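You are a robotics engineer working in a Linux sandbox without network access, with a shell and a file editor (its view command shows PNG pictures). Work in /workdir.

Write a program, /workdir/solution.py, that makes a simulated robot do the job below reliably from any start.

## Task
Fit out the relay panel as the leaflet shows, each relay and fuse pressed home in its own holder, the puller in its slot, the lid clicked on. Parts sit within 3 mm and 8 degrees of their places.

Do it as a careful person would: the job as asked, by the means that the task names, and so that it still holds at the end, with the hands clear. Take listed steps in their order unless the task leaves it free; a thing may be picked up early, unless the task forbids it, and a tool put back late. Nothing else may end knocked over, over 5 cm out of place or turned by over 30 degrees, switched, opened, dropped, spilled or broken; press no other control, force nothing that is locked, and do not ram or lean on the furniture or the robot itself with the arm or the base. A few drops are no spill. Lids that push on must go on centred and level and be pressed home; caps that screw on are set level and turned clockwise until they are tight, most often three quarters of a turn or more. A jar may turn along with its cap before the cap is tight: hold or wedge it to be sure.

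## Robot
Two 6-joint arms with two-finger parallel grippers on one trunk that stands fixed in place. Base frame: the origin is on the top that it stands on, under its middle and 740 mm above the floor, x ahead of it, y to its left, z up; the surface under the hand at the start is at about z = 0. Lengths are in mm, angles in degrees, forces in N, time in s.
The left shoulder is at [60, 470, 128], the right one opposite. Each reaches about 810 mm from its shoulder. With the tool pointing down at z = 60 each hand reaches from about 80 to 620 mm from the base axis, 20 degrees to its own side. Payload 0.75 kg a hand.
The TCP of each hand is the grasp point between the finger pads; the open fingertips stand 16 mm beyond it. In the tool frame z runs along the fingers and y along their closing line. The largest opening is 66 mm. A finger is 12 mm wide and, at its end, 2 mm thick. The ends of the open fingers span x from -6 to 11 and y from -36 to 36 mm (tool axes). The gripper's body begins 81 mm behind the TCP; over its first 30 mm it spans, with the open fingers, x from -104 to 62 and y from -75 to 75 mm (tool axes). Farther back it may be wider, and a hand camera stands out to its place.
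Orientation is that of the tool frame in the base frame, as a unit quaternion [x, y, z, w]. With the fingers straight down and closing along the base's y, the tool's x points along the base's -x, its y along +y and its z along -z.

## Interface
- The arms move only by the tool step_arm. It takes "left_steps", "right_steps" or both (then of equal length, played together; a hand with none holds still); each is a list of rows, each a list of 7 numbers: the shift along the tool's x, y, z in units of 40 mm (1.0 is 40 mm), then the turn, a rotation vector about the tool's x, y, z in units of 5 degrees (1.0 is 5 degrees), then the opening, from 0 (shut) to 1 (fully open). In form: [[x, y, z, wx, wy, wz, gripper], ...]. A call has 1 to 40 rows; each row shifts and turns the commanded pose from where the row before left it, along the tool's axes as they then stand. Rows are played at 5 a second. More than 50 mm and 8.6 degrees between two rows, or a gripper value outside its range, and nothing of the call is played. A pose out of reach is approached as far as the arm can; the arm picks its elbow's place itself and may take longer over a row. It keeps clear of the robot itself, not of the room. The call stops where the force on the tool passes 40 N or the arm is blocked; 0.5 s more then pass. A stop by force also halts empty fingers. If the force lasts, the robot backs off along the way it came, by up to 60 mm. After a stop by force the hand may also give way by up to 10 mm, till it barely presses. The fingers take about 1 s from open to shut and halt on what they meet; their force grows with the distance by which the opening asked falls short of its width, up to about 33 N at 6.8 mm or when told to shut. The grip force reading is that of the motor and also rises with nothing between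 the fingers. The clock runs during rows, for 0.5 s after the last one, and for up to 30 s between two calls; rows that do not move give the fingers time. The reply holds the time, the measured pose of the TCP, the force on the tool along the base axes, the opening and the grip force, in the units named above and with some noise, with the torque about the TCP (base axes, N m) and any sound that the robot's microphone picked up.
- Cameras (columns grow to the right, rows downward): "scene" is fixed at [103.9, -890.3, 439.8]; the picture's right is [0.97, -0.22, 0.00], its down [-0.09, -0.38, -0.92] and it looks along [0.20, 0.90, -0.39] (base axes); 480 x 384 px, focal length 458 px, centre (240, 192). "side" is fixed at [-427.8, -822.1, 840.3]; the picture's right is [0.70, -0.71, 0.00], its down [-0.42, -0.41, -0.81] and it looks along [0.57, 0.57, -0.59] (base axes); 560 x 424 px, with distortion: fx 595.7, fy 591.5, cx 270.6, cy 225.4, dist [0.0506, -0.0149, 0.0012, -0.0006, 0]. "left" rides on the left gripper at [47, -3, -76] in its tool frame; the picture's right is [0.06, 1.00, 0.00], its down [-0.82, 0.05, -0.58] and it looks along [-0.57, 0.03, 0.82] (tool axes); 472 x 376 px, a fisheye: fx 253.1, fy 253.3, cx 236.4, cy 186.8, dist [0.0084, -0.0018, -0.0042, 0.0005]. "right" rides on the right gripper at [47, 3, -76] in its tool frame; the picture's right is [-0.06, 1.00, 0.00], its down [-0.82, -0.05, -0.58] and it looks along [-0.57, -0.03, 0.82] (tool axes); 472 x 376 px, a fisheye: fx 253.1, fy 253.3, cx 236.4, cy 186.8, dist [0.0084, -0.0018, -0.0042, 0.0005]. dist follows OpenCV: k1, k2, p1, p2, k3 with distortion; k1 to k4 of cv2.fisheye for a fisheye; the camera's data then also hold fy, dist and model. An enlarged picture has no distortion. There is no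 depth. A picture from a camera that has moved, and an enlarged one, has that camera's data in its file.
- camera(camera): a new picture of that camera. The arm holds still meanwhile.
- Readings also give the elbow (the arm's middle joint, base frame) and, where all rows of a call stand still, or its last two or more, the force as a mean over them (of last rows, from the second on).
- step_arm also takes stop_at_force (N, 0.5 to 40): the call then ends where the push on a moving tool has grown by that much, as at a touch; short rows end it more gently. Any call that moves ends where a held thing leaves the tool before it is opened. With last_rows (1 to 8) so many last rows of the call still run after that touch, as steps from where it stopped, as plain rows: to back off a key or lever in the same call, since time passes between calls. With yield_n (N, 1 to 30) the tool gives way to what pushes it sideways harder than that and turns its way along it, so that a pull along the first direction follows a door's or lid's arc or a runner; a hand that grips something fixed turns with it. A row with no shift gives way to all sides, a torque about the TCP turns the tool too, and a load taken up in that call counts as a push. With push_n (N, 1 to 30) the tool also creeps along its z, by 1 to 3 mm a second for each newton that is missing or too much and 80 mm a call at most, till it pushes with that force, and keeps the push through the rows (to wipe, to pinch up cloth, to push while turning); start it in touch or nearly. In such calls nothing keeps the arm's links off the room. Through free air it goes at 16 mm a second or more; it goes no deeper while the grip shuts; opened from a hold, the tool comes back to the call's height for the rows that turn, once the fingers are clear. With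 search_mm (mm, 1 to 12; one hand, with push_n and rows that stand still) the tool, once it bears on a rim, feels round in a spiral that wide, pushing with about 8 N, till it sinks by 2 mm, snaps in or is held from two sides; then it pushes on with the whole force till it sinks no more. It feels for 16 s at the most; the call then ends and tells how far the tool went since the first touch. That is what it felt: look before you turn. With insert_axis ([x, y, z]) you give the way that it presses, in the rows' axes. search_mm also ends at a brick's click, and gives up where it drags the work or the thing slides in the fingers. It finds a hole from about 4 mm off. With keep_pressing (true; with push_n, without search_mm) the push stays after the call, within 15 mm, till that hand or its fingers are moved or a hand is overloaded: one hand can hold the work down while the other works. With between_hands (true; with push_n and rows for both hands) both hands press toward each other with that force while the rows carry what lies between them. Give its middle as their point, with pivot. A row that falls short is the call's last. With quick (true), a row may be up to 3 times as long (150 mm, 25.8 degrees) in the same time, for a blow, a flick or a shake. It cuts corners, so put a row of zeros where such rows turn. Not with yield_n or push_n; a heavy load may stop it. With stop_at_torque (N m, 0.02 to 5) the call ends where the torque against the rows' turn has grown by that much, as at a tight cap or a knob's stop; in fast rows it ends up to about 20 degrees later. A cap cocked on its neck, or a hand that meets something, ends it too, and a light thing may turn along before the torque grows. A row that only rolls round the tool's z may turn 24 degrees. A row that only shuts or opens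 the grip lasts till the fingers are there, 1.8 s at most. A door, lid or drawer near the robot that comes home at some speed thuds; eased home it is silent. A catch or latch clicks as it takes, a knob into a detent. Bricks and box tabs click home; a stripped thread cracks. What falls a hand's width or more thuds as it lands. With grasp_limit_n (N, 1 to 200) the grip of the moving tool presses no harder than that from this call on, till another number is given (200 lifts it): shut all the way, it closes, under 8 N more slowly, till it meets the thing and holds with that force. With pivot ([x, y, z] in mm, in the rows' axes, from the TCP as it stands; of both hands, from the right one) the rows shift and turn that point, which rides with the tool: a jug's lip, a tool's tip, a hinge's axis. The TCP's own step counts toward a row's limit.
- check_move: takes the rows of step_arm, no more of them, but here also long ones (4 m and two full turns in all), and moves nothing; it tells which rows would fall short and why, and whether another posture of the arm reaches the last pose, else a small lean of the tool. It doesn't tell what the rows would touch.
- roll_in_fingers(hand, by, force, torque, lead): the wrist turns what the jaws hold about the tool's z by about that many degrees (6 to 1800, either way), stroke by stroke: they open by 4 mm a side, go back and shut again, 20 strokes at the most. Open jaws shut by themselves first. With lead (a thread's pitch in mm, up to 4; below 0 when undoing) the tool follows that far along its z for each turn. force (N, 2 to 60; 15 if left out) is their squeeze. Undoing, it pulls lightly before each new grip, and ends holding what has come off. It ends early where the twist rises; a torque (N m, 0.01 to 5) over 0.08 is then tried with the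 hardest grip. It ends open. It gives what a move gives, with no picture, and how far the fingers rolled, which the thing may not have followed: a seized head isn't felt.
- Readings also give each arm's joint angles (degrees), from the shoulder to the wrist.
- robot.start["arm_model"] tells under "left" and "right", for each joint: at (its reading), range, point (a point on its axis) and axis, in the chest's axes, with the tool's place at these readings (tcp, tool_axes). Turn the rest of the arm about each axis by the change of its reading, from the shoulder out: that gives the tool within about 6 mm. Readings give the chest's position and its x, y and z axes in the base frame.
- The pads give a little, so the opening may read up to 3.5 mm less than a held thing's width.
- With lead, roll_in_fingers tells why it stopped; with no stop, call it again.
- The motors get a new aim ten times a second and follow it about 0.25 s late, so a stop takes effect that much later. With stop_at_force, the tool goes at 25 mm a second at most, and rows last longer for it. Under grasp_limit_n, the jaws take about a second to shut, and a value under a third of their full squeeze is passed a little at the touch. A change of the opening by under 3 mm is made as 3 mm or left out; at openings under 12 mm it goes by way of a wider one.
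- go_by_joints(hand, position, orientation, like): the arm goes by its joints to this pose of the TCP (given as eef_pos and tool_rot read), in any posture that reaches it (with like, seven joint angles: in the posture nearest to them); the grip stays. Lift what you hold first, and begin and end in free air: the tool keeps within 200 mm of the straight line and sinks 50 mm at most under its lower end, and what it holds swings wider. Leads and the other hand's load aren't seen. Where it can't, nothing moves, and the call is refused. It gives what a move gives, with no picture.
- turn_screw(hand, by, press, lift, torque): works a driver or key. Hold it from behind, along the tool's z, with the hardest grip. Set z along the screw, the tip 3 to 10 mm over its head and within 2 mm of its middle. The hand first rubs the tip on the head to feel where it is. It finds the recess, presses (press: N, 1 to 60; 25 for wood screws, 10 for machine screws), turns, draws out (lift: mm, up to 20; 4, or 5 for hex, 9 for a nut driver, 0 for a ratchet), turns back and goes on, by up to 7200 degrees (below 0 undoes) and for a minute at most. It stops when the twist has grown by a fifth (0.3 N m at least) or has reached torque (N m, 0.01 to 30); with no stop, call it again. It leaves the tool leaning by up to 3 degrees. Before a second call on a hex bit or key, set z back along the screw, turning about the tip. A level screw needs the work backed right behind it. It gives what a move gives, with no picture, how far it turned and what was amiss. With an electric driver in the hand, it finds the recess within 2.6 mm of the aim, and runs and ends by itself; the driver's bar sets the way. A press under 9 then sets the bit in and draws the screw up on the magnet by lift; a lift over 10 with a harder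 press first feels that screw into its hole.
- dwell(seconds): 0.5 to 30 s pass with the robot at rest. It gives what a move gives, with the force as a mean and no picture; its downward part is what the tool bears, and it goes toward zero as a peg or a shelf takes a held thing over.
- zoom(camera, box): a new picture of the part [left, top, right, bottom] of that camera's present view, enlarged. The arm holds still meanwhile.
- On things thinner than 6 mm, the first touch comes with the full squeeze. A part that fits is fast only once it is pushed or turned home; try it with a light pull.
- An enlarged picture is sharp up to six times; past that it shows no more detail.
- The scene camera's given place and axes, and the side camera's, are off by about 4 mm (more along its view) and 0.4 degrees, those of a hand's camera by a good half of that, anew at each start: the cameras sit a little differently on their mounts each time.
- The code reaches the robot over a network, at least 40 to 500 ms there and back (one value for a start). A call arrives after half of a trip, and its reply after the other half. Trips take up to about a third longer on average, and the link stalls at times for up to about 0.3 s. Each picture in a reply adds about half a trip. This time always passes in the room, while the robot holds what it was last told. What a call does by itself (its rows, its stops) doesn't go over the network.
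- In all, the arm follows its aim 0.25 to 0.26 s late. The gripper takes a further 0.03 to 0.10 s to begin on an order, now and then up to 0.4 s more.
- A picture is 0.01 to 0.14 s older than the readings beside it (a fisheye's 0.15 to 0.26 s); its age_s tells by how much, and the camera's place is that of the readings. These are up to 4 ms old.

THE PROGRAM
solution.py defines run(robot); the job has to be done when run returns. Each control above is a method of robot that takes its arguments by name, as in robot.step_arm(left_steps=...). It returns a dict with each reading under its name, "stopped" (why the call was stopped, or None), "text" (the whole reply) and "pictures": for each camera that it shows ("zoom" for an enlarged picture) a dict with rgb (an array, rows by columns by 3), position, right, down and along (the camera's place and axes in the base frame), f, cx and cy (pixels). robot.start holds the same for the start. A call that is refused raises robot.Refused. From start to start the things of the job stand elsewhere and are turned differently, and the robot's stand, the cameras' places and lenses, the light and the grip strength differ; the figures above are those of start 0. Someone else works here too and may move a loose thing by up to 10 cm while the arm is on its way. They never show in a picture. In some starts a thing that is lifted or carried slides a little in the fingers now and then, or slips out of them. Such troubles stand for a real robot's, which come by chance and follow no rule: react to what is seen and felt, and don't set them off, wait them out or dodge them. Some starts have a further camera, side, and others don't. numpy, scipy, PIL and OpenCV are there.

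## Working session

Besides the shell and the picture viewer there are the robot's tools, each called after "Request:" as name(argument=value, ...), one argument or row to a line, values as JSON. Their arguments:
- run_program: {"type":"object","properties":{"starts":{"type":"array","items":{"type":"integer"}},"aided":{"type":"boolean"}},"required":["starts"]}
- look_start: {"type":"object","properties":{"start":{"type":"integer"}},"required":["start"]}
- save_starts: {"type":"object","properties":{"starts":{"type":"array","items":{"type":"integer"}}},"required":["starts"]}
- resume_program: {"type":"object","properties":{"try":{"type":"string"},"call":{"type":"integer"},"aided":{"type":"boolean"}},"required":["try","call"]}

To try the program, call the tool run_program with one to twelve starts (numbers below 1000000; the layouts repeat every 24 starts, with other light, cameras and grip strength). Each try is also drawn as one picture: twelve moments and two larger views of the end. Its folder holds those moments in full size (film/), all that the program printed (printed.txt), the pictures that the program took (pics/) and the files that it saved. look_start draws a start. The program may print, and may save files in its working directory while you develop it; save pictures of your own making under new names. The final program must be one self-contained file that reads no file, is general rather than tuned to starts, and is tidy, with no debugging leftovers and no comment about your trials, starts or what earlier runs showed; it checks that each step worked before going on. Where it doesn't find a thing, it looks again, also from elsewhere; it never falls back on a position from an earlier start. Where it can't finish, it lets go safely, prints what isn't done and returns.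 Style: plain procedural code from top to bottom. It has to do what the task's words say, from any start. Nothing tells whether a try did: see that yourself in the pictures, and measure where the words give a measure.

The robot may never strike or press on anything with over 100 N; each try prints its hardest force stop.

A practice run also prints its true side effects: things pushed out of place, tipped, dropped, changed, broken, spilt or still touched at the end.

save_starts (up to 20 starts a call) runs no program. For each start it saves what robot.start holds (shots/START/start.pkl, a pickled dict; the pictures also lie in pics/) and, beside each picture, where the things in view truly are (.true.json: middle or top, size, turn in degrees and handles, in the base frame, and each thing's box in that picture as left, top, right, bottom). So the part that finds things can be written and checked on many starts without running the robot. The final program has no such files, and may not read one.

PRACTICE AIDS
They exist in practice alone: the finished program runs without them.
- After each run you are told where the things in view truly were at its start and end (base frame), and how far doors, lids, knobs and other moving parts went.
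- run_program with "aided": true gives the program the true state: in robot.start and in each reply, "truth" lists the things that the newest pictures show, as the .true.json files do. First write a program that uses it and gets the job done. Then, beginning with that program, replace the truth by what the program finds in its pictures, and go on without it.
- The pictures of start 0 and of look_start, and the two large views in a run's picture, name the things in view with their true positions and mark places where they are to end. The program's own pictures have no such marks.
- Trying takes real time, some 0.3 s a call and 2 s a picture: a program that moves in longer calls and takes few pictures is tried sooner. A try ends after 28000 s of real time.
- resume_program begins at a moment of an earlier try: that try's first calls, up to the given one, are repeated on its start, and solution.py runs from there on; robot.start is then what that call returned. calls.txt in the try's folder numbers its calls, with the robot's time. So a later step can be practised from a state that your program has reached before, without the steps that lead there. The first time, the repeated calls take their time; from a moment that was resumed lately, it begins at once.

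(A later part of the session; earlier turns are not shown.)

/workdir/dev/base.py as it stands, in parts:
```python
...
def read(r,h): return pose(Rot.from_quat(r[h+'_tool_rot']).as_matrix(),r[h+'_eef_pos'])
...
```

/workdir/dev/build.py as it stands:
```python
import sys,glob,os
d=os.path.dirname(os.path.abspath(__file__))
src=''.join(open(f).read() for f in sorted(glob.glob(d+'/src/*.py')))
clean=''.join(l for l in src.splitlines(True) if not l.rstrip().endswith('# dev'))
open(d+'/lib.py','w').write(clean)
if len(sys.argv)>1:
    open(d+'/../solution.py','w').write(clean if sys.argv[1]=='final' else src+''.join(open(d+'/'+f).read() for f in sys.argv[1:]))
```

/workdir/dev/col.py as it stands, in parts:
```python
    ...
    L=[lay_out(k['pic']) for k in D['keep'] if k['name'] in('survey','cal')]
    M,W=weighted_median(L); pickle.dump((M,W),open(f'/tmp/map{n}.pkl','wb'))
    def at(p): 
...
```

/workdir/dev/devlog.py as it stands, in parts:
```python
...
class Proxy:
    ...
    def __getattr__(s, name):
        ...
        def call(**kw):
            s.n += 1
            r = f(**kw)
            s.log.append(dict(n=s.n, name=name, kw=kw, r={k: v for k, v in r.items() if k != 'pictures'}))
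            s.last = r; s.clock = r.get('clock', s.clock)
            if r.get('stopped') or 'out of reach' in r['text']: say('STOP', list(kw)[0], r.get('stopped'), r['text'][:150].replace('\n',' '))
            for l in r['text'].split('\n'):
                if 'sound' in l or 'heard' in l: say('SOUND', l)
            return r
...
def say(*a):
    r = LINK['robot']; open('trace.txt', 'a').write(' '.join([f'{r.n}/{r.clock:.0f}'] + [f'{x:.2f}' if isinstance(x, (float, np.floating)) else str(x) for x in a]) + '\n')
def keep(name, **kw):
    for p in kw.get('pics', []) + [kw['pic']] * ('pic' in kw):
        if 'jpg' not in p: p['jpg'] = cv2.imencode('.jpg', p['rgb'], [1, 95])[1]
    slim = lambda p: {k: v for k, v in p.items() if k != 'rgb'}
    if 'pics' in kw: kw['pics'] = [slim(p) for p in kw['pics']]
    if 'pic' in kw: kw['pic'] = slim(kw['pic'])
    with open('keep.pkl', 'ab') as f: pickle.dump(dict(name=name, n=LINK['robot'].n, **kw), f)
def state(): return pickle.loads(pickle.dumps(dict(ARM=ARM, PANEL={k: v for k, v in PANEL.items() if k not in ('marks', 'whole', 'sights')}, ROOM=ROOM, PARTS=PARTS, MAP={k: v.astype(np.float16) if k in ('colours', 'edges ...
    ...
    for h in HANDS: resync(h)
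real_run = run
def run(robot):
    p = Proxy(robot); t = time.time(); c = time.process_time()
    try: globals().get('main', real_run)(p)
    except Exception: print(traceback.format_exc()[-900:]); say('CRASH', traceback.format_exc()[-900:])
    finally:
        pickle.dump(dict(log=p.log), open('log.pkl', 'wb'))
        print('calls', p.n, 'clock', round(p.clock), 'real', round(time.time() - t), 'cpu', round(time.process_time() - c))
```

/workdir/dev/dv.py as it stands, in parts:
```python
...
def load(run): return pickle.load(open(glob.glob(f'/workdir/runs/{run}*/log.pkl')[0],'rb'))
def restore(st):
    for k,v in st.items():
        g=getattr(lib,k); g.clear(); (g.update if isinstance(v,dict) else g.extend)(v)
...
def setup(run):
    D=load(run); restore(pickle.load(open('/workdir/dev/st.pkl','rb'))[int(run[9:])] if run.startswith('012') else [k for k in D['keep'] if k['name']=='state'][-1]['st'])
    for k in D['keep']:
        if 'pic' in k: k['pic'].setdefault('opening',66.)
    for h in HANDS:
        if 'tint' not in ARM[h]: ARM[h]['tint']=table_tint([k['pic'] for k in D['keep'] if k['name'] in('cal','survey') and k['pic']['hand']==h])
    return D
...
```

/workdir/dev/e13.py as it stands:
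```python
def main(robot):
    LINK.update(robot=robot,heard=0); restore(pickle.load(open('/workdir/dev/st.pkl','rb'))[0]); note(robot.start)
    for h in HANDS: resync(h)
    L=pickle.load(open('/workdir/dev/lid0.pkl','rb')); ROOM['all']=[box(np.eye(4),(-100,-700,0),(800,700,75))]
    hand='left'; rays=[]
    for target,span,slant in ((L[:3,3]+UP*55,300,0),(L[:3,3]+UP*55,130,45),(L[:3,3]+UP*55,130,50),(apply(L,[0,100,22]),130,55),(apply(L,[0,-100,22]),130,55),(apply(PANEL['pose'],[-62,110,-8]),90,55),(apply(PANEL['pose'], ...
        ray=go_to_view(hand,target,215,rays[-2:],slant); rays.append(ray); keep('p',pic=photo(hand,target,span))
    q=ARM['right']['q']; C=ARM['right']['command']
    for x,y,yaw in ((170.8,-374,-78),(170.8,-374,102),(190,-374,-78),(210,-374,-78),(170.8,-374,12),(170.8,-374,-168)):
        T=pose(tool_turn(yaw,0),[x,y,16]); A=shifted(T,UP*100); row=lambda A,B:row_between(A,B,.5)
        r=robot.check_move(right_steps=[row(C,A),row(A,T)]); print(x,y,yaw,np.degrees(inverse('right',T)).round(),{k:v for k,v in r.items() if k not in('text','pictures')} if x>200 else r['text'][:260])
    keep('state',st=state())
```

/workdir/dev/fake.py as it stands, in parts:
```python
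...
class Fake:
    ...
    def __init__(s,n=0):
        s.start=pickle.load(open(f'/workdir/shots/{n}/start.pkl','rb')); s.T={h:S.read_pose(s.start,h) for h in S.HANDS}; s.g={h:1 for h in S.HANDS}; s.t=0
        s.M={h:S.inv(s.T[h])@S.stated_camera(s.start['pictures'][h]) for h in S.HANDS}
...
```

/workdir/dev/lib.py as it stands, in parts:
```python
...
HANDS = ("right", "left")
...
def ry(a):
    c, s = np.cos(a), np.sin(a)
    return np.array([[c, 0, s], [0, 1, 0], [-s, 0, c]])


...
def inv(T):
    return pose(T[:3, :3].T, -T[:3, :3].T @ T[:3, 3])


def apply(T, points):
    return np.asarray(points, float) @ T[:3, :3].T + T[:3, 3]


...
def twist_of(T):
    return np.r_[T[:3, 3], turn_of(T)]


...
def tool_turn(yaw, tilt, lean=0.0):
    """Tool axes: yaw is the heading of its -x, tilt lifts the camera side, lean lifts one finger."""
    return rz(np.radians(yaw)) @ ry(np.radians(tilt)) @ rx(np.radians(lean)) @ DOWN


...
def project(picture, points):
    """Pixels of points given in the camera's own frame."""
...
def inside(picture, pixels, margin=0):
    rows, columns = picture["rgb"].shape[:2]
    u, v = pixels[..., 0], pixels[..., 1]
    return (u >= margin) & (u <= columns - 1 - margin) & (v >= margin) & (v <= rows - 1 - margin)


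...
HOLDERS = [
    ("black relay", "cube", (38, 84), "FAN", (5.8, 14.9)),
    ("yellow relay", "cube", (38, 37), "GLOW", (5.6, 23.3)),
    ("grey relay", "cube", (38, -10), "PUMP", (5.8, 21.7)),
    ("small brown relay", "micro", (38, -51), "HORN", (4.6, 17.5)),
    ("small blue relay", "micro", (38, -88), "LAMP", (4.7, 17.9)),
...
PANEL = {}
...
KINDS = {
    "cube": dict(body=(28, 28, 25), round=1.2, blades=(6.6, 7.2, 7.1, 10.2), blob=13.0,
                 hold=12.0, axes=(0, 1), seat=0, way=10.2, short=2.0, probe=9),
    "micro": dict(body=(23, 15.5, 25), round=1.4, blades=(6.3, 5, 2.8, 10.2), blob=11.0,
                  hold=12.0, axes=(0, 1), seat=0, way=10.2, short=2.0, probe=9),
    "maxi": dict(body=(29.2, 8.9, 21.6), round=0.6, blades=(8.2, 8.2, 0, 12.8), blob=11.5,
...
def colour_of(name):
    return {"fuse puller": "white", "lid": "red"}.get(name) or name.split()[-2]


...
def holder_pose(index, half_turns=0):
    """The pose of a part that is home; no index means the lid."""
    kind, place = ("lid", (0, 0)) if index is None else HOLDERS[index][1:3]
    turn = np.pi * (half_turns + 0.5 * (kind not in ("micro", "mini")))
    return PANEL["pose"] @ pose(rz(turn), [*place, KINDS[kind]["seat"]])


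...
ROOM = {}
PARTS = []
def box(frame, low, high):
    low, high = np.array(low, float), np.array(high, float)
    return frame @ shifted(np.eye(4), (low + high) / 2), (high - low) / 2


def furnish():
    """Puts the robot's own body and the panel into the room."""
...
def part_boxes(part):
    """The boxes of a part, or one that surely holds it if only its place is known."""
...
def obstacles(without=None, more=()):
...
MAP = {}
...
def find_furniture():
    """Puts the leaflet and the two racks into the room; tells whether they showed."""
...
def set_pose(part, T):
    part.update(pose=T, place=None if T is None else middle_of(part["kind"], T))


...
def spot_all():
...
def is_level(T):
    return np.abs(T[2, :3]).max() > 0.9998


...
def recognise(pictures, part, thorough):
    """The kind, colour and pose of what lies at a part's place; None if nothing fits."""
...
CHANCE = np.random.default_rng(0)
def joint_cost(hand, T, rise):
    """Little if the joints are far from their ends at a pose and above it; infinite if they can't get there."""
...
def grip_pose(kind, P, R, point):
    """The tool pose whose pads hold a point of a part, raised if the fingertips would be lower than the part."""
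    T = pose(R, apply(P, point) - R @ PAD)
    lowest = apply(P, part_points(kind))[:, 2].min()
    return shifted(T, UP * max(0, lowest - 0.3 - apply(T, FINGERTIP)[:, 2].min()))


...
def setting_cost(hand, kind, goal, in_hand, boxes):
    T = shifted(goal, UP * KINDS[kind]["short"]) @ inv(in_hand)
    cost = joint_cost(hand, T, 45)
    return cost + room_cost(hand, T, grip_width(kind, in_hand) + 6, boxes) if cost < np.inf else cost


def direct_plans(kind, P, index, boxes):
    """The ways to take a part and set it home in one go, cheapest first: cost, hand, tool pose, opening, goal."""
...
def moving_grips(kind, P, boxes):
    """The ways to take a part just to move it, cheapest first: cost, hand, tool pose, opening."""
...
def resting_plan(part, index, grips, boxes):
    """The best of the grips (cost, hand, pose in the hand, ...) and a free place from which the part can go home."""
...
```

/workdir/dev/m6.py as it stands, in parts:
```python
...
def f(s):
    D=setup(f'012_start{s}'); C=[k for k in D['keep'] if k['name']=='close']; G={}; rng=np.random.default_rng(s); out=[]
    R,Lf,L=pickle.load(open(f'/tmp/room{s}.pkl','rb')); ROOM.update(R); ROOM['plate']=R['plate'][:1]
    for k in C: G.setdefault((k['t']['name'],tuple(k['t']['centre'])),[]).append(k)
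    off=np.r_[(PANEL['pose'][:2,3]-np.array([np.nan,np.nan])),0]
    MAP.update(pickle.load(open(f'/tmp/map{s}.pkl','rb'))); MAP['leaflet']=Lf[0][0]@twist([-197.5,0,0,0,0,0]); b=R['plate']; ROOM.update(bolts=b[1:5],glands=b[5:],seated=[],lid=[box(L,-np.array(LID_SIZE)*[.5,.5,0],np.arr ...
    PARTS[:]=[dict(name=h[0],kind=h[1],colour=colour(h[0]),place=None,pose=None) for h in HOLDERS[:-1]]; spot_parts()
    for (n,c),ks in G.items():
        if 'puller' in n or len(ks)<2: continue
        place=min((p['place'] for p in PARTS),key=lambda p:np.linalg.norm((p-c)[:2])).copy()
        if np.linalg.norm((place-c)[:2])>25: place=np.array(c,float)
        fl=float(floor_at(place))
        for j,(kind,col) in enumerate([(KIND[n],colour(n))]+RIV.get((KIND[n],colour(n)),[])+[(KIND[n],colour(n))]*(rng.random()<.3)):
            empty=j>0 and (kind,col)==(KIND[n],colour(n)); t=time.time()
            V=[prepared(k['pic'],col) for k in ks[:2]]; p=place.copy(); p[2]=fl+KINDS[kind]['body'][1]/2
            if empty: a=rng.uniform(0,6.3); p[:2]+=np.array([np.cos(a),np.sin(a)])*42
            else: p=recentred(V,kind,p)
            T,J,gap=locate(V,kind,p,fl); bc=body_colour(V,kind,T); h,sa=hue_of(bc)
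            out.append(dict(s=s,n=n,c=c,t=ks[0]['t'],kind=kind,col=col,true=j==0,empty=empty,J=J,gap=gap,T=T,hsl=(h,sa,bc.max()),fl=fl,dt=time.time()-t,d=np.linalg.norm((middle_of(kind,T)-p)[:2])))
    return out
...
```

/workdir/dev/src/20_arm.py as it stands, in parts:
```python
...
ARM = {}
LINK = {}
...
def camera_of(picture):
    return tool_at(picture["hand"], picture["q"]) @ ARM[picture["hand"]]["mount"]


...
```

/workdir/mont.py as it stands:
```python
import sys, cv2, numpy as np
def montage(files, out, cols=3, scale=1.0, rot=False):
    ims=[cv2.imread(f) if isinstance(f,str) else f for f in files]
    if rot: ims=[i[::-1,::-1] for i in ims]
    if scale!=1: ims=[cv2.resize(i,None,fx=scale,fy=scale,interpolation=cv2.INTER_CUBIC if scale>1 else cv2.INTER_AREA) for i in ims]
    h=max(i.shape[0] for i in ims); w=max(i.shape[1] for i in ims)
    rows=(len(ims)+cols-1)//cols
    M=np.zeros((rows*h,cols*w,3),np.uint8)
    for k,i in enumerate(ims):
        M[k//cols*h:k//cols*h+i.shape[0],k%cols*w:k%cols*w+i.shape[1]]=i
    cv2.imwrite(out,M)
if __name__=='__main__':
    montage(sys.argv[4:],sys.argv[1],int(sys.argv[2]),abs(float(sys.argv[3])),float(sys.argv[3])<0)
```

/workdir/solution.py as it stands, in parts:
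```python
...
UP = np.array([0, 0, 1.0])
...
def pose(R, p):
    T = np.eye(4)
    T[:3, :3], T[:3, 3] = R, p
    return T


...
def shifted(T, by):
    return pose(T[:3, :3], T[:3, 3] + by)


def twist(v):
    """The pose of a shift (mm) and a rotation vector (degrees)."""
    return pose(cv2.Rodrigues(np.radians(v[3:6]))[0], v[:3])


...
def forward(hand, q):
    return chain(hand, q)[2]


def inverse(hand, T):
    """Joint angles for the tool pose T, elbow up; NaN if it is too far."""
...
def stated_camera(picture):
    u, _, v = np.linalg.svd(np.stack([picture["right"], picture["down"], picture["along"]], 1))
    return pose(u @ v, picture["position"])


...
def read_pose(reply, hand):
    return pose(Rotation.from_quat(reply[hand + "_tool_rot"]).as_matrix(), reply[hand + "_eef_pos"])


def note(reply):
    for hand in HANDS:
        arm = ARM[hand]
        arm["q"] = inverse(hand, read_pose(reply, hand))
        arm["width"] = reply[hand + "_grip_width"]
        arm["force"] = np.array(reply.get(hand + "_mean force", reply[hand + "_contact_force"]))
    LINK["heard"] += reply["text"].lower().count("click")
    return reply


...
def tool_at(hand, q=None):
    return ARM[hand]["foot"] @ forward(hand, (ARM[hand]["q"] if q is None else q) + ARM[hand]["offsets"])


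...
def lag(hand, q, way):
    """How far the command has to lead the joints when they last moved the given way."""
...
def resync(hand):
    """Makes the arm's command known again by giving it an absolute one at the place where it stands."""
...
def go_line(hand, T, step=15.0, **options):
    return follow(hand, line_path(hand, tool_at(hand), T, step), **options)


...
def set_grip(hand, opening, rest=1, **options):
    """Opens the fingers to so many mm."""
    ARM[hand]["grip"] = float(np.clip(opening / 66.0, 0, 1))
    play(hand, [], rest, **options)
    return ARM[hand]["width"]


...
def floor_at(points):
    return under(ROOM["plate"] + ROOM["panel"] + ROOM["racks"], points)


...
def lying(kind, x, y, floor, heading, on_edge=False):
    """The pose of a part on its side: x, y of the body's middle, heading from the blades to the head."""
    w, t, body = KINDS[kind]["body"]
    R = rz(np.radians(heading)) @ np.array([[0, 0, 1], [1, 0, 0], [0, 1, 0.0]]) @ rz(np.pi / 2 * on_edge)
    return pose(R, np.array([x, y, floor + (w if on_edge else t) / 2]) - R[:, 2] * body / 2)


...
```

```bash
cd /workdir/dev; python3 build.py; cat > m11.py <<'E'
from dv import *
import time,sys
class R: 
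    def check_move(s,**k): return dict(text='')
LINK.update(robot=R(),heard=0)
for s in map(int,sys.argv[1:]):
    D=setup(f'012_start{s}'); PANEL.setdefault('filled',{}); ROOM.clear(); furnish(); ROOM.update(racks=[],seated=[])
    MAP.update(pickle.load(open(f'/tmp/map{s}.pkl','rb'))); MAP['wrong']=[]
    ok=find_furniture()
    PARTS[:]=[dict(name=name,kind=kind,colour=colour_of(name),place=None,pose=None) for name,kind,*_ in HOLDERS+[("lid","lid")]]
    spot_all()
    for h in HANDS: ARM[h].setdefault('width',66.)
    names={k['name'] for k in D['keep']}
    close=[k for k in D['keep'] if k['name'] not in('cal','survey','state') and 'pic' in k]
    out=[]
    for part in PARTS:
        if part['place'] is None: out.append(part['name']+' none'); continue
        pics=[]
        for k in close:
            p=k['pic']; x=apply(inv(camera_of(p)),part['place'])
            if p.get('model')!='fisheye' and x[2]>50 and inside(p,project(p,x),110): pics.append(p)
        if part['kind']=='lid': found=('lid','red',part['pose'])
        elif len(pics)<2: continue
        else: found=recognise(pics[:2],part,False) or recognise(pics[:3],part,True)
        if not found: out.append(part['name']+' NOTFOUND'); continue
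        if part['kind']=='puller': out.append('puller d %s'%np.round(twist_of(inv(part['pose'])@found[2]),1))
        if found[:2]!=(part['kind'],part['colour']): out.append(part['name']+' is %s %s'%found[:2]); continue
        set_pose(part,found[2])
    for part in PARTS:
        if part['pose'] is None: continue
        index=None if part['kind']=='lid' else [h[0] for h in HOLDERS].index(part['name'])
        t=time.time(); boxes=obstacles(part); pl=direct_plans(part['kind'],part['pose'],index,boxes) if is_level(part['pose']) else []
        o='%s:%s'%(part['kind'],'%.1f%s'%(pl[0][0],pl[0][1][0]) if pl else '-')
        if (not pl or pl[0][0]>3.5) and part['kind']!='lid':
            g=moving_grips(part['kind'],part['pose'],boxes); gr=[]
            for c,h,T,op in g[:40]:
                if sum(x[1]==h for x in gr)<6: gr.append((c,h,inv(T)@part['pose'],T,op))
            r=resting_plan(part,index,gr,boxes) if gr else None
            o+='>(%s %s %.0fs)'%('%.1f'%g[0][0] if g else 'NOGRIP %s'%part['place'].round(),'%.1f'%r[0] if r else 'NOREST',time.time()-t)
        out.append(o)
    print(s,ok,' '.join(out),flush=True)
E
export OMP_NUM_THREADS=1; time (timeout 560 python3 m11.py 0 1 2 3 4 > /tmp/o1 2>&1 & timeout 560 python3 m11.py 5 6 7 8 9 > /tmp/o2 2>&1; wait); cat /tmp/o1 /tmp/o2
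```

```text
0 True small blue relay is maxi blue large blue fuse is micro blue puller d [ 1.2 -0.  -0.1  0.  -0.   1.3] cube:->(0.6 3.2 1s) cube:1.1r cube:->(1.1 2.9 1s) micro:->(3.2 5.7 2s) maxi:->(0.6 3.8 4s) maxi:->(0.1 3.5 1s) maxi:->(3.9 7.6 1s) mini:->(0.1 2.6 1s) mini:->(0.5 3.4 1s) mini:1.9l mini:->(0.6 4.5 1s) mini:->(0.5 4.8 2s) mini:3.1r mini:->(0.5 3.7 1s) puller:1.7l lid:0.4l
1 True small blue relay is maxi blue large blue fuse is micro blue puller d [ 0.1 -1.5 -0.1 -0.   0.   1. ] cube:->(0.9 5.1 4s) cube:1.3r cube:2.0r micro:2.1r maxi:->(1.1 3.6 3s) maxi:->(0.8 4.3 9s) maxi:->(0.0 8.3 8s) mini:->(0.9 3.8 2s) mini:->(0.1 3.0 2s) mini:->(0.7 4.3 1s) mini:->(0.7 4.0 2s) mini:->(0.5 3.7 2s) mini:->(3.7 7.8 1s) puller:0.9l lid:0.1l
2 True small blue relay is maxi blue large blue fuse is micro blue puller d [ 0.3 -0.8 -0.2  0.   0.   0.4] cube:->(1.1 3.4 1s) cube:3.3r cube:1.0r micro:1.7r maxi:->(1.1 4.2 8s) maxi:->(0.8 4.7 1s) maxi:->(0.5 3.6 1s) mini:1.9l mini:->(0.3 3.8 1s) mini:2.3l mini:->(0.8 4.5 1s) mini:->(0.4 3.5 1s) mini:->(3.8 7.8 1s) puller:1.5l lid:0.3l
3 True puller d [-0.3 -0.3  0.1  0.  -0.  -0.2] cube:1.5r cube:->(0.0 1.5 1s) cube:->(0.5 2.2 1s) micro:->(0.6 2.1 1s) micro:->(1.3 3.2 1s) maxi:->(0.1 5.0 2s) maxi:->(0.9 3.1 3s) maxi:->(0.9 4.5 2s) maxi:->(2.8 5.6 6s) mini:1.3l mini:3.0l mini:->(0.8 4.3 2s) mini:1.2l mini:->(0.5 3.2 2s) mini:->(0.4 4.6 1s) puller:0.9l lid:0.2l
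4 True puller d [ 1.1  0.4 -0.   0.   0.   1.1] cube:->(0.1 2.1 1s) cube:->(0.1 1.4 1s) cube:->(0.9 3.7 1s) micro:1.0r micro:->(0.9 3.2 1s) maxi:->(0.4 6.5 6s) maxi:->(0.6 5.6 7s) maxi:3.4r maxi:->(2.8 5.2 2s) mini:2.4l mini:->(4.0 8.1 1s) mini:->(1.6 5.5 1s) mini:->(0.2 3.5 1s) mini:->(0.3 4.3 2s) mini:->(1.1 4.6 1s) mini:->(0.1 3.7 2s) puller:1.6l lid:0.4l
5 True puller d [-0.9 -0.1 -0.4  0.   0.   0.3] cube:->(0.5 2.5 1s) cube:->(0.1 1.5 1s) cube:3.1r micro:->(2.9 6.4 2s) micro:->(0.0 1.4 2s) maxi:->(0.1 6.5 6s) maxi:->(0.4 9.8 5s) maxi:->(0.2 3.4 2s) maxi:->(0.3 2.3 2s) mini:->(0.1 3.5 1s) mini:->(1.1 5.2 1s) mini:->(0.5 4.1 1s) mini:->(0.5 4.5 1s) mini:2.1l mini:->(1.5 5.2 1s) puller:1.5l lid:0.4l
6 True puller d [-0.6 -1.1 -0.   0.   0.   0.2] cube:->(0.1 3.2 1s) cube:->(0.1 1.5 1s) micro:->(0.1 1.6 1s) micro:->(1.2 3.8 3s) maxi:->(0.0 4.5 7s) maxi:->(0.1 2.7 2s) maxi:->(0.0 5.4 7s) maxi:->(0.9 6.5 8s) mini:->(1.0 5.4 1s) mini:->(0.2 3.3 3s) mini:2.0l mini:->(1.4 4.9 3s) mini:->(0.1 2.8 2s) mini:->(0.6 4.0 2s) puller:0.9l lid:0.1l
7 True small blue relay is maxi blue large blue fuse is micro blue puller d [-0.8 -2.   0.1  0.  -0.   2.1] cube:->(4.4 6.5 1s) cube:->(0.0 1.3 1s) cube:->(0.0 1.5 2s) micro:->(NOGRIP [  61. -312.    8.] NOREST 0s) maxi:->(1.1 4.4 2s) maxi:1.7r maxi:->(0.2 2.0 2s) mini:->(3.7 7.4 2s) mini:->(4.7 8.9 1s) mini:->(0.3 3.7 1s) mini:->(0.0 3.3 1s) mini:->(1.8 5.7 1s) mini:->(0.3 3.9 1s) puller:1.7r lid:0.6l
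8 True small blue relay is maxi blue large blue fuse is micro blue puller d [-1.  -1.  -0.1  0.  -0.   1.6] cube:->(1.7 3.7 1s) cube:1.0r cube:->(0.5 2.1 2s) micro:->(0.9 3.2 1s) maxi:->(0.6 2.4 12s) maxi:->(0.0 2.0 1s) maxi:->(0.6 2.0 1s) mini:->(0.4 4.2 1s) mini:->(0.5 4.6 1s) mini:->(1.3 5.8 2s) mini:->(3.9 6.9 1s) mini:->(1.2 4.7 1s) mini:->(3.8 7.8 1s) mini:->(NOGRIP [ 382. -117.    5.] NOREST 1s) puller:1.5l lid:0.3l
9 True puller d [-1.1 -1.1 -0.  -0.   0.   0.5] cube:->(1.2 4.3 1s) cube:1.2r cube:->(0.4 2.3 1s) micro:->(0.4 1.6 1s) micro:->(0.6 2.6 1s) maxi:->(0.9 4.5 4s) maxi:->(1.5 7.1 3s) maxi:->(0.0 9.7 8s) mini:1.8l mini:->(0.8 5.0 4s) mini:->(0.7 5.5 1s) mini:->(1.3 4.8 4s) mini:->(3.6 8.5 2s) mini:3.8r>(1.0 5.5 1s) puller:0.9l lid:0.1l
real	3m11.470s
user	5m54.188s
sys	0m1.606s
```

```bash
cd /workdir/dev; python3 build.py devlog.py
```

```text
(no output)
```

Request:
run_program(
  starts=[0,3,5],
)

```text
start 0: the program ran to its end; ended at 141 s after 64 calls; force stops 0; side effects: none; picture: runs/025_start0/film.png
truly, at the start (base frame, mm): fuse puller middle [253.0, 169.0, 22.0], turned -90.0 degrees; black relay middle [113.0, -308.0, 14.0], turned 94.0 degrees; yellow relay middle [329.0, -166.0, 20.0], turned -77.0 degrees; grey relay middle [150.0, 24.0, 14.0], turned 129.0 degrees; small brown relay middle [443.0, -183.0, 8.0], turned -4.0 degrees; small blue relay middle [378.0, -448.0, 8.0], turned -29.0 degrees; large blue fuse middle [412.0, -346.0, 4.0], turned -99.0 degrees; large orange fuse middle [163.0, -374.0, 4.0], turned -78.0 degrees; large red fuse middle [375.0, -227.0, 4.0], turned 143.0 degrees; large green fuse middle [399.0, -100.0, 4.0], turned -52.0 degrees; small orange fuse middle [279.0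, 383.0, 3.0], turned -108.0 degrees; small red fuse middle [122.0, 339.0, 3.0], turned -132.0 degrees; small blue fuse middle [420.0, 13.0, 3.0], turned 62.0 degrees; small yellow fuse middle [107.0, 131.0, 3.0], turned 59.0 degrees; small red fuse middle [172.0, -122.0, 3.0], turned -139.0 degrees; small green fuse middle [454.0, -97.0, 3.0], turned 70.0 degrees
truly, at the end (base frame, mm): fuse puller middle [253.0, 169.0, 22.0], turned -90.0 degrees; black relay middle [113.0, -308.0, 14.0], turned 94.0 degrees; yellow relay middle [329.0, -166.0, 20.0], turned -77.0 degrees; grey relay middle [150.0, 24.0, 14.0], turned 129.0 degrees; small brown relay middle [443.0, -183.0, 8.0], turned -4.0 degrees; small blue relay middle [378.0, -448.0, 8.0], turned -29.0 degrees; large blue fuse middle [412.0, -346.0, 4.0], turned -99.0 degrees; large orange fuse middle [163.0, -374.0, 4.0], turned -78.0 degrees; large red fuse middle [375.0, -227.0, 4.0], turned 143.0 degrees; large green fuse middle [399.0, -100.0, 4.0], turned -52.0 degrees; small orange fuse middle [279.0, 383.0, 3.0], turned -108.0 degrees; small blue fuse middle [420.0, 13.0, 3.0], turned 62.0 degrees; small yellow fuse middle [107.0, 131.0, 3.0], turned 59.0 degrees; small red fuse middle [172.0, -122.0, 3.0], turned -139.0 degrees; small green fuse middle [454.0, -97.0, 3.0], turned 70.0 degrees; small white fuse middle [182.0, 158.0, 3.0], turned 8.0 degrees
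Traceback (most recent call last):
  File "solution.py", line 1918, in run
    try: globals().get('main', real_run)(p)
         ~~~~~~~~~~~~~~~~~~~~~~~~~~~~~~~^^^
  File "solution.py", line 1854, in run
    if not get_bearings():
           ~~~~~~~~~~~~^^
  File "solution.py", line 1250, in get_bearings
    spot_all()
    ~~~~~~~~^^
  File "solution.py", line 1262, in spot_all
    keep("map", map=np.uint8(np.clip(MAP["colours"] * 190, 0, 255)), st=state())  # dev
    ~~~~^^^^^^^^^^^^^^^^^^^^^^^^^^^^^^^^^^^^^^^^^^^^^^^^^^^^^^^^^^^^^^^^^^^^^^^^
  File "solution.py", line 1893, in keep
    for p in kw.get('pics', []) + [kw['pic']] * ('pic' in kw):
                                   ~~^^^^^^^
KeyError: 'pic'

calls 64 clock 140 real 231 cpu 18

start 3: the program ran to its end; ended at 156 s after 64 calls; force stops 0; side effects: none; picture: runs/025_start3/film.png
truly, at the start (base frame, mm): fuse puller middle [288.0, 249.0, 22.0], turned -83.0 degrees; black relay middle [438.0, -85.0, 14.0], turned 7.0 degrees; yellow relay middle [404.0, -244.0, 14.0], turned -152.0 degrees; grey relay middle [122.0, -255.0, 14.0], turned -12.0 degrees; small brown relay middle [463.0, -212.0, 8.0], turned -73.0 degrees; small blue relay middle [139.0, -330.0, 8.0], turned -116.0 degrees; large blue fuse middle [368.0, -118.0, 4.0], turned 131.0 degrees; large orange fuse middle [175.0, 20.0, 4.0], turned 81.0 degrees; large red fuse middle [149.0, -134.0, 4.0], turned 146.0 degrees; large green fuse middle [335.0, -321.0, 4.0], turned -11.0 degrees; small orange fuse middle [34.0, 236.0, 3.0], turned 103.0 degrees; small red fuse middle [443.0, 112.0, 3.0], turned -32.0 degrees; small blue fuse middle [107.0, 163.0, 3.0], turned -80.0 degrees; small yellow fuse middle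 [100.0, 239.0, 3.0], turned 119.0 degrees; small red fuse middle [161.0, 130.0, 3.0], turned 94.0 degrees; small green fuse middle [446.0, 51.0, 3.0], turned -82.0 degrees
truly, at the end (base frame, mm): fuse puller middle [288.0, 249.0, 22.0], turned -83.0 degrees; black relay middle [438.0, -85.0, 14.0], turned 7.0 degrees; yellow relay middle [404.0, -244.0, 14.0], turned -152.0 degrees; grey relay middle [122.0, -255.0, 14.0], turned -12.0 degrees; small brown relay middle [463.0, -212.0, 8.0], turned -73.0 degrees; small blue relay middle [139.0, -330.0, 8.0], turned -116.0 degrees; large blue fuse middle [368.0, -118.0, 4.0], turned 131.0 degrees; large orange fuse middle [175.0, 20.0, 4.0], turned 81.0 degrees; large red fuse middle [149.0, -134.0, 4.0], turned 146.0 degrees; large green fuse middle [335.0, -321.0, 4.0], turned -11.0 degrees; small orange fuse middle [34.0, 236.0, 3.0], turned 103.0 degrees; small red fuse middle [443.0, 112.0, 3.0], turned -32.0 degrees; small blue fuse middle [107.0, 163.0, 3.0], turned -80.0 degrees; small yellow fuse middle [100.0, 239.0, 3.0], turned 119.0 degrees; small red fuse middle [161.0, 130.0, 3.0], turned 94.0 degrees; small green fuse middle [446.0, 51.0, 3.0], turned -82.0 degrees
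Traceback (most recent call last):
  File "solution.py", line 1918, in run
    try: globals().get('main', real_run)(p)
         ~~~~~~~~~~~~~~~~~~~~~~~~~~~~~~~^^^
  File "solution.py", line 1854, in run
    if not get_bearings():
           ~~~~~~~~~~~~^^
  File "solution.py", line 1250, in get_bearings
    spot_all()
    ~~~~~~~~^^
  File "solution.py", line 1262, in spot_all
    keep("map", map=np.uint8(np.clip(MAP["colours"] * 190, 0, 255)), st=state())  # dev
    ~~~~^^^^^^^^^^^^^^^^^^^^^^^^^^^^^^^^^^^^^^^^^^^^^^^^^^^^^^^^^^^^^^^^^^^^^^^^
  File "solution.py", line 1893, in keep
    for p in kw.get('pics', []) + [kw['pic']] * ('pic' in kw):
                                   ~~^^^^^^^
KeyError: 'pic'

calls 64 clock 155 real 245 cpu 19

start 5: the program ran to its end; ended at 139 s after 64 calls; force stops 0; side effects: none; picture: runs/025_start5/film.png
truly, at the start (base frame, mm): fuse puller middle [273.0, 195.0, 22.0], turned -93.0 degrees; black relay middle [162.0, -142.0, 14.0], turned 169.0 degrees; yellow relay middle [433.0, -366.0, 14.0], turned -120.0 degrees; grey relay middle [444.0, -424.0, 14.0], turned -159.0 degrees; small brown relay middle [61.0, -267.0, 8.0], turned -157.0 degrees; small blue relay middle [371.0, -421.0, 8.0], turned 43.0 degrees; large blue fuse middle [367.0, -336.0, 4.0], turned -156.0 degrees; large orange fuse middle [154.0, -344.0, 4.0], turned 91.0 degrees; large red fuse middle [379.0, -252.0, 4.0], turned -167.0 degrees; large green fuse middle [434.0, -237.0, 4.0], turned -139.0 degrees; small orange fuse middle [192.0, 286.0, 3.0], turned -128.0 degrees; small red fuse middle [106.0, 78.0, 3.0], turned -41.0 degrees; small blue fuse middle [251.0, 122.0, 6.0], turned -142.0 degrees; small yellow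 fuse middle [154.0, 214.0, 3.0], turned -77.0 degrees; small red fuse middle [410.0, 31.0, 3.0], turned -130.0 degrees; small green fuse middle [427.0, 81.0, 3.0], turned -175.0 degrees
truly, at the end (base frame, mm): fuse puller middle [273.0, 195.0, 22.0], turned -93.0 degrees; black relay middle [162.0, -142.0, 14.0], turned 169.0 degrees; yellow relay middle [433.0, -366.0, 14.0], turned -120.0 degrees; grey relay middle [444.0, -424.0, 14.0], turned -159.0 degrees; small brown relay middle [61.0, -267.0, 8.0], turned -157.0 degrees; small blue relay middle [371.0, -421.0, 8.0], turned 43.0 degrees; large blue fuse middle [367.0, -336.0, 4.0], turned -156.0 degrees; large orange fuse middle [154.0, -344.0, 4.0], turned 91.0 degrees; large red fuse middle [379.0, -252.0, 4.0], turned -167.0 degrees; large green fuse middle [434.0, -237.0, 4.0], turned -139.0 degrees; small orange fuse middle [192.0, 286.0, 3.0], turned -128.0 degrees; small red fuse middle [106.0, 78.0, 3.0], turned -41.0 degrees; small blue fuse middle [251.0, 122.0, 6.0], turned -142.0 degrees; small yellow fuse middle [154.0, 214.0, 3.0], turned -77.0 degrees; small red fuse middle [410.0, 31.0, 3.0], turned -130.0 degrees; small green fuse middle [427.0, 81.0, 3.0], turned -175.0 degrees
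Traceback (most recent call last):
  File "solution.py", line 1918, in run
    try: globals().get('main', real_run)(p)
         ~~~~~~~~~~~~~~~~~~~~~~~~~~~~~~~^^^
  File "solution.py", line 1854, in run
    if not get_bearings():
           ~~~~~~~~~~~~^^
  File "solution.py", line 1250, in get_bearings
    spot_all()
    ~~~~~~~~^^
  File "solution.py", line 1262, in spot_all
    keep("map", map=np.uint8(np.clip(MAP["colours"] * 190, 0, 255)), st=state())  # dev
    ~~~~^^^^^^^^^^^^^^^^^^^^^^^^^^^^^^^^^^^^^^^^^^^^^^^^^^^^^^^^^^^^^^^^^^^^^^^^
  File "solution.py", line 1893, in keep
    for p in kw.get('pics', []) + [kw['pic']] * ('pic' in kw):
                                   ~~^^^^^^^
KeyError: 'pic'

calls 64 clock 139 real 210 cpu 19
```

```bash
cd /workdir/dev; python3 - <<'E'
s=open('devlog.py').read()
s=s.replace("for p in kw.get('pics', []) + [kw['pic']] * ('pic' in kw):","for p in kw.get('pics', []) + ([kw['pic']] if 'pic' in kw else []):")
s=s.replace("real_run = run\n","""real_fit = fit
def fit(name, index):
    try: return real_fit(name, index)
    except Exception:
        say('CRASH', traceback.format_exc()[-700:]); LINK['crashes'] = LINK.get('crashes', 0) + 1
        if LINK['crashes'] > 3: raise
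        for h in HANDS:
            resync(h)
            if ARM[h]['grip'] < .01: set_grip(h, 40)
            go_line(h, shifted(tool_at(h), 40 * UP))
real_run = run
""")
s=s.replace("print(traceback.format_exc()[-900:]); say","print(traceback.format_exc()[-100:]); say")
open('devlog.py','w').write(s)
E
cat ../runs/025_start*/trace.txt | grep -v '^ ' | cut -c1-200; python3 build.py devlog.py
cat > fk.py <<'E'
# kinematic stand-in with perception stubbed, to catch crashes
import sys,pickle,os; sys.path.insert(0,'/workdir'); os.chdir('/tmp')
import numpy as np, solution as S
from solution import *
n=int(sys.argv[1])
class Fake:
    class Refused(Exception): pass
    def __init__(s):
        s.start=pickle.load(open(f'/workdir/shots/{n}/start.pkl','rb')); s.T={h:read_pose(s.start,h) for h in HANDS}; s.g={h:1 for h in HANDS}; s.t=0; s.w={}
        s.M={h:inv(s.T[h])@stated_camera(s.start['pictures'][h]) for h in HANDS}
    def at(s,h):
        q=inverse(h,s.T[h]); return forward(h,q-lag(h,q,ARM[h]['way'])+ARM[h]['bias'])
    def reply(s):
        r=dict(stopped=None,text='',clock=s.t)
        for h in HANDS: T=s.at(h); r.update({h+'_eef_pos':T[:3,3],h+'_tool_rot':Rotation.from_matrix(T[:3,:3]).as_quat(),h+'_grip_width':max(66*s.g[h],s.w.get(h,0)),h+'_contact_force':[0,0,0]})
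        return r
    def step_arm(s,**kw):
        for h in HANDS:
            for r in kw.get(h+'_steps',[]):
                assert np.linalg.norm(r[:3])*40<=50 and np.linalg.norm(r[3:6])*5<=8.6,r
                s.T[h]=s.T[h]@twist(np.r_[np.array(r[:3])*40,np.array(r[3:6])*5]); s.t+=.2
                if r[6]==0 and s.g[h]>0: s.w[h]=66*s.g[h]-10
                if r[6]>0: s.w[h]=0
                s.g[h]=r[6]
        s.t+=.7
        return s.reply()
    def check_move(s,**k): return dict(text='')
    def camera(s,camera,box=None):
        C=s.at(camera)@s.M[camera]; p=dict(s.start['pictures'][camera],position=C[:3,3],right=C[:3,0],down=C[:3,1],along=C[:3,2])
        return dict(pictures={camera:p,'zoom':p},text='')
    zoom=camera
    def go_by_joints(s,hand,position,orientation,like=None):
        s.T[hand]=pose(Rotation.from_quat(orientation).as_matrix(),position); return s.reply()
def bearings():
    st=pickle.load(open('/workdir/dev/st.pkl','rb'))[n]; PANEL['pose']=st['PANEL']['pose']
    for h in HANDS: ARM[h]['tint']=np.ones(3)
    furnish(); ROOM.update(racks=[],seated=[]); MAP.update(pickle.load(open(f'/tmp/map{n}.pkl','rb'))); MAP['wrong']=[]; find_furniture(); spot_all(); return True
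S.get_bearings=bearings
S.recognise=lambda pics,p,th:(p['kind'],p['colour'],p['pose'] if p['pose'] is not None else lying(p['kind'],*p['place'][:2],floor_at(p['place']),CHANCE.uniform(0,360)))
rf=S.fit_part; S.fit_part=lambda v,k,T,*a,**kw:(rf(v,k,T,*a,**kw),T)[1]
rj=S.judge; S.judge=lambda *a:(rj(*a),np.ones(4))[1]
open('trace.txt','w'); open('keep.pkl','w'); S.run(Fake())
E
OMP_NUM_THREADS=1 timeout 500 python3 fk.py 0; head -50 /tmp/trace.txt | cut -c1-180
```

```text
64/140 sights 22 0.89 [302.6 -30.2  34. ]
64/140 CRASH Traceback (most recent call last):
KeyError: 'pic'

64/155 sights 22 0.86 [299.2  68.1  34. ]
64/155 CRASH Traceback (most recent call last):
KeyError: 'pic'

64/139 sights 20 0.83 [294.2 -28.5  34. ]
64/139 CRASH Traceback (most recent call last):
KeyError: 'pic'

0/0 ===== 0 black relay
11/10 move right 4.72 0.53 0 [ 150. -228.   14.]
13/14 there 2.00 [0. 0. 0.]
23/25 take right True [0.  0.  0.2] 38
24/26 width 28.00 28
36/45 direct right 1.70 52
38/49 there 2.00 [0. 0. 0.]
49/60 take right True [-0.  -0.   0.2] 38
50/60 width 28.00 28
56/75 inspect True 1.80 [0. 0. 0. 0. 0. 0.] [0. 0. 0.]
71/89 work True touch [ 0.  -0.   9.5] depths [] heard 0
86/107 press left 0 [-4.7] [ 0. -0.] [0 0 0] heard 0
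93/135 direct left 0.79 0
95/142 there 2.00 [0. 0. 0.]
104/150 take left True [ 0.  -0.   0.5] 38
105/151 width 28.00 28
109/156 inspect False 1.80 [0. 0. 0. 0. 0. 0.] [ 0.  0. -0.]
124/170 work True touch [-0.  -0.   9.5] depths [] heard 0
139/186 press left 0 [-4.7] [ 0. -0.] [0 0 0] heard 0
144/199 move right 7.13 3.40 42 [ 102. -156.   14.]
148/215 there 2.00 [0. 0. 0.]
158/224 take right True [-0.  -0.   0.3] 38
159/225 width 28.00 28
172/252 direct right 0.66 52
174/258 there 2.00 [0. 0. 0.]
185/268 take right True [-0.  -0.   0.2] 38
186/269 width 28.00 28
193/286 inspect True 1.80 [0. 0. 0. 0. 0. 0.] [0. 0. 0.]
208/300 work True touch [ 0.  -0.   9.5] depths [] heard 0
224/321 press left 0 [-4.7] [ 0. -0.] [0 0 0] heard 0
229/328 direct left 0.79 0
231/330 there 2.00 [0. 0. 0.]
240/338 take left True [ 0.  -0.   0.5] 38
241/339 width 28.00 28
247/348 inspect True 1.80 [0. 0. 0. 0. 0. 0.] [ 0. -0. -0.]
262/362 work True touch [-0.  -0.   9.5] depths [] heard 0
278/381 press left 0 [-4.7] [ 0. -0.] [0 0 0] heard 0
283/388 direct left 0.79 0
285/390 there 2.00 [0. 0. 0.]
294/398 take left True [ 0.  -0.   0.5] 38
295/399 width 28.00 28
301/408 inspect True 1.80 [0. 0. 0. 0. 0. 0.] [-0.  0. -0.]
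316/422 work True touch [-0.  -0.   9.5] depths [] heard 0
332/441 press left 0 [-4.7] [ 0. -0.] [0 0 0] heard 0
337/448 move right 6.39 2.23 42 [ 474. -408.   14.]
340/456 there 2.00 [0. 0. 0.]
350/466 take right True [-0.  -0.   0.3] 38
351/467 width 28.00 28
363/489 direct right 0.68 52
365/494 there 2.00 [0. 0. 0.]
```

```bash
cd /workdir/dev; sed -i "s/^open('trace.txt'/rp=S.press_home; S.press_home=lambda *a:0*rp(*a)\nopen('trace.txt'/" fk.py; OMP_NUM_THREADS=1 timeout 550 python3 fk.py 0; grep -v -e there -e width -e take -e inspect /tmp/trace.txt | cut -c1-70 | tail -32
```

```text
Not done: large orange fuse, lid
calls 1891 clock 2739 real 313 cpu 311
1336/1888 ===== 15 small white fuse
1341/1897 move left 3.58 0.37 0 [378.  288.    2.5]
1362/1926 direct left 1.27 52
1389/1967 work True touch [-0. -0.  5.] depths [] heard 0
1405/1988 press right 0 [-4.7] [0. 0.] [0 0 0] heard 0
1406/1990 ===== 16 small blue fuse
1411/2000 move right 4.04 0.62 15 [ 378.  -420.     2.5]
1433/2038 direct right 1.16 52
1460/2077 work True touch [-0. -0.  5.] depths [] heard 0
1476/2101 press right 0 [-4.7] [0. 0.] [0 0 0] heard 0
1477/2102 ===== 17 small purple fuse
1482/2112 move left 4.18 0.87 30 [414.  384.    2.5]
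1496/2138 move left 4.53 0.88 15 [414.  444.    2.5]
1518/2174 direct left 1.38 52
1545/2210 work True touch [-0. -0.  5.] depths [] heard 0
1561/2232 press right 0 [-4.7] [0. 0.] [0 0 0] heard 0
1562/2233 ===== 18 fuse puller
1567/2243 direct left 1.67 27
1604/2288 work True touch [-0.   0.  15.5] depths [] heard 0
1607/2292 ===== 6 large orange fuse
1612/2303 move right 2.14 1.00 15 [186.    0.    4.5]
1635/2341 move left 2.03 1.31 15 [186.    0.    4.5]
1658/2378 move left 1.54 0.85 15 [186.    0.    4.5]
1682/2416 move left 1.98 0.86 15 [174.    0.    4.5]
1706/2453 move left 1.97 0.86 15 [174.    0.    4.5]
1730/2491 move left 1.98 0.88 15 [174.    0.    4.5]
1754/2529 move left 2.07 0.87 15 [186.   12.    4.5]
1777/2561 move left 2.24 1.04 15 [174.    0.    4.5]
1800/2594 move left 2.22 0.93 15 [174.  -12.    4.5]
1824/2632 move right 1.65 0.83 15 [186.    0.    4.5]
1847/2663 move left 2.18 1.07 15 [186.    0.    4.5]
1870/2702 move left 2.44 1.28 15 [174.    0.    4.5]
```

```bash
cd /workdir/dev; python3 build.py; cat > m12.py <<'E'
from dv import *
import sys
ST=pickle.load(open('st.pkl','rb'))
for s in range(10):
    restore(ST[s]); ROOM.clear(); furnish(); ROOM.update(racks=[],seated=[])
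    R,lf,L=pickle.load(open(f'/tmp/room{s}.pkl','rb')); ROOM['racks']=R['racks']; PARTS[:]=[]
    frame=lf[0][0]@twist([-197.5,0,0,0,0,0]); ROOM["leaflet"] = [box(frame @ pose(ry(np.radians(22)), 0), (-4, -216, -70), (170, 216, 320))]
    o=[]
    for i,(name,kind,*_) in enumerate(HOLDERS[:-1]):
        boxes=obstacles(); P=lying(kind,0,0,0,0); res=[]
        for tilt in (38,44,33):
          for axis in KINDS[kind]['axes']:
            for yaw in range(0,360,90):
                R=P[:3,:3]@tool_turn(yaw,tilt)
                if R[2,2]>-.5 or abs(R[2,1])>.1: continue
                T=grip_pose(kind,P,R,UP*KINDS[kind]['hold'])
                for h in HANDS:
                    for k in (0,1):
                        g=holder_pose(i,k); c=setting_cost(h,kind,g,inv(T)@P,boxes)
                        if c<np.inf: res.append((c,h[0],k,tilt))
        if kind=='maxi' or not res or min(res)[0]>1: o.append('%d:'%i+(','.join('%s%d/%d=%.1f'%(r[1],r[2],r[3],r[0]) for r in sorted(res)[:2])))
        ROOM['seated']+=part_boxes(dict(kind=kind,pose=holder_pose(i)))[:1]
    print(s,twist_of(PANEL['pose'])[[0,1,5]].round(),' '.join(o))
E
OMP_NUM_THREADS=1 python3 m12.py; grep -A14 '===== 6' /tmp/trace.txt | grep -v -e there -e width -e take | head -8
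```

```text
0 [303. -30.   0.] 1:r0/33=1.1,r0/33=1.1 5:l1/33=1.1 6: 7:r1/33=1.2,r1/38=1.9 8:r1/33=1.0,r0/33=1.1 10:l0/33=1.0,r1/33=1.1 11:r1/33=1.0,l0/33=1.0 12:r1/33=1.0,l0/33=1.1
1 [299.  70.  -0.] 5:l0/33=0.8,l1/33=0.9 6:l1/33=0.9,l0/33=1.0 7:l1/33=0.9,l0/33=1.2 8:l1/33=2.0 14:l0/33=1.0,r1/33=1.1 15:l0/33=1.0,r1/33=1.1 16:l0/33=1.0,r1/33=1.0 17:r1/33=1.0,l0/33=1.1
2 [299. -28.   0.] 1:l0/33=1.1,l0/33=1.1 5:l1/33=1.1 6: 7:r1/33=1.1,r1/38=1.8 8:r1/33=1.0,r0/33=1.2 9:l0/33=1.0,l0/38=1.1 10:l0/33=1.0,r1/33=1.1 11:l0/33=1.0,r1/33=1.1 12:r1/33=1.0,l0/33=1.1 13:r1/33=1.0,l0/33=1.1
3 [299.  68.  -0.] 5:l0/33=0.9,l1/33=0.9 6:l1/33=0.9,l0/33=1.1 7:l1/33=0.9,l0/33=1.3 8: 15:l0/33=1.0,r1/33=1.1 16:l0/33=1.0,r1/33=1.1 17:r1/33=1.0,l0/33=1.0
4 [293. -31.  -1.] 1:l0/33=1.1,l0/33=1.1 2:r0/33=1.2,r0/33=1.2 5:l1/33=1.1 6: 7:r1/33=1.0,r1/38=1.4 8:r1/33=0.9 10:l0/33=1.0,l0/38=1.1 11:l0/33=1.0,l0/38=1.1 12:l0/33=1.0,l0/38=1.1 13:l0/33=1.1,l0/38=1.2 14:l0/33=1.1,l0/38=1.2 15:l0/33=1.1,r1/33=1.2 16:r1/33=1.1,l0/33=1.2 17:r1/33=1.1,r1/44=1.1
5 [294. -28.   0.] 1:r0/33=1.1,r0/33=1.1 5:l1/33=1.0 6:l1/33=2.2 7:r1/33=1.0,r0/33=1.3 8:r1/33=0.9,r0/33=1.1 9:l0/33=1.1,r1/33=1.1 10:r1/33=1.1,l0/33=1.1 11:r1/33=1.0,l0/33=1.1 12:r1/33=1.0,l0/33=1.1 13:r1/33=1.0,r1/38=1.1
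6 [297.  75.   1.] 5:l1/33=0.9,l0/33=1.0 6:l1/33=0.8,l0/33=1.2 7:l1/33=0.9,l1/38=1.3 8:l1/33=1.8 12:l0/33=1.0,l0/38=1.1 13:l0/33=1.1,l0/38=1.1 14:l0/33=1.1,r1/33=1.1 15:r1/33=1.1,l0/33=1.1 16:r1/33=1.1,l0/33=1.1 17:r1/33=1.0,r1/38=1.1
7 [291. -81.  -0.] 0:l0/33=1.2,l0/33=1.2 1:r0/33=1.1,r0/33=1.1 5: 6:r1/33=1.0 7:r1/33=0.8,r1/38=1.2 8:r1/33=0.9,r0/33=1.2 9:l0/33=1.1,r1/33=1.2 10:l0/33=1.1,r1/33=1.2 11:r1/33=1.1,l0/33=1.2 12:r1/33=1.1,l0/33=1.2 13:r1/33=1.1,r1/38=1.2 14:r1/33=1.1,r1/38=1.1 15:r1/33=1.0,r1/44=1.0
8 [297. -32.  -0.] 5:l1/33=1.0,l0/33=1.3 6: 7:r1/33=1.0,r0/33=1.2 8:r1/33=0.9,r0/33=1.1 9:l0/33=1.0,r1/33=1.1 10:l0/33=1.0,r1/33=1.1 11:l0/33=1.0,r1/33=1.1 12:r1/33=1.0,l0/33=1.1 13:r1/33=1.0,l0/33=1.1 14:r1/33=1.0,l0/33=1.1
9 [296.  69.  -1.] 5:l0/33=0.9,l1/33=0.9 6:l1/33=0.9,l0/33=1.1 7:l1/33=0.9,l0/33=1.3 8:l1/33=2.3 14:l0/33=1.0,l0/38=1.1 15:l0/33=1.0,l0/38=1.1 16:l0/33=1.0,l0/38=1.1 17:l0/33=1.1,r1/33=1.1
516/725 ===== 6 large orange fuse
527/737 move right 3.16 1.32 15 [186.    0.    4.5]
550/775 move right 2.04 1.06 15 [186.  -12.    4.5]
573/806 move right 1.56 0.82 15 [186.    0.    4.5]
596/838 move right 2.05 0.87 15 [174.    0.    4.5]
--
1607/2292 ===== 6 large orange fuse
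1612/2303 move right 2.14 1.00 15 [186.    0.    4.5]
```

```bash
cd /workdir/dev; cat > m13.py <<'E'
from dv import *
ST=pickle.load(open('st.pkl','rb'))
for s,i in ((0,6),(2,6),(3,8),(4,6),(7,5),(8,6),(9,8)):
    restore(ST[s]); ROOM.clear(); furnish(); ROOM.update(racks=[],seated=[]); PARTS[:]=[]
    R,lf,L=pickle.load(open(f'/tmp/room{s}.pkl','rb')); ROOM['racks']=R['racks']
    frame=lf[0][0]@twist([-197.5,0,0,0,0,0]); ROOM["leaflet"] = [box(frame @ pose(ry(np.radians(22)), 0), (-4, -216, -70), (170, 216, 320))]
    for j in range(i): ROOM['seated']+=part_boxes(dict(kind=HOLDERS[j][1],pose=holder_pose(j)))[:1]
    kind='maxi'; boxes=obstacles(); P=lying(kind,0,0,0,0); o=[]
    for tilt in (44,48,55,62,-44,-48,-52,-56,-60,-66):
        for yaw in (90,270):
            R=P[:3,:3]@tool_turn(yaw,tilt)
            if R[2,2]>-.3 or abs(R[2,1])>.1: continue
            T=grip_pose(kind,P,R,UP*12); res=[]
            for h in HANDS:
                for k in (0,1):
                    g=holder_pose(i,k); c=setting_cost(h,kind,g,inv(T)@P,boxes); W=shifted(g,UP*2.5)@inv(inv(T)@P); j=joint_cost(h,W,45)
                    if j<np.inf: res.append('%s%s %.1f/%.1f'%(h[0],'away' if W[0,2]<0 else 'near',j,c))
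            o.append('%d[%s]'%(tilt,','.join(res)))
    print(s,holder_pose(i)[:2,3].round(),' '.join(o))
E
OMP_NUM_THREADS=1 python3 m13.py
```

```text
0 [299.   6.] 44[] 48[] 55[] 62[] -44[] -48[] -52[] -56[] -60[] -66[]
2 [294.   8.] 44[] 48[] 55[] 62[] -44[] -48[] -52[] -56[] -60[] -66[]
3 [295.  12.] 44[] 48[] 55[] 62[] -44[] -48[] -52[] -56[] -60[] -66[]
4 [289.   5.] 44[] 48[] 55[] 62[] -44[] -48[] -52[] -56[] -60[] -66[]
7 [288.   1.] 44[] 48[] 55[] 62[] -44[] -48[] -52[] -56[] -60[] -66[]
8 [293.   4.] 44[] 48[] 55[] 62[] -44[] -48[] -52[] -56[] -60[] -66[]
9 [292.  14.] 44[] 48[] 55[] 62[] -44[] -48[] -52[] -56[] -60[] -66[]
```

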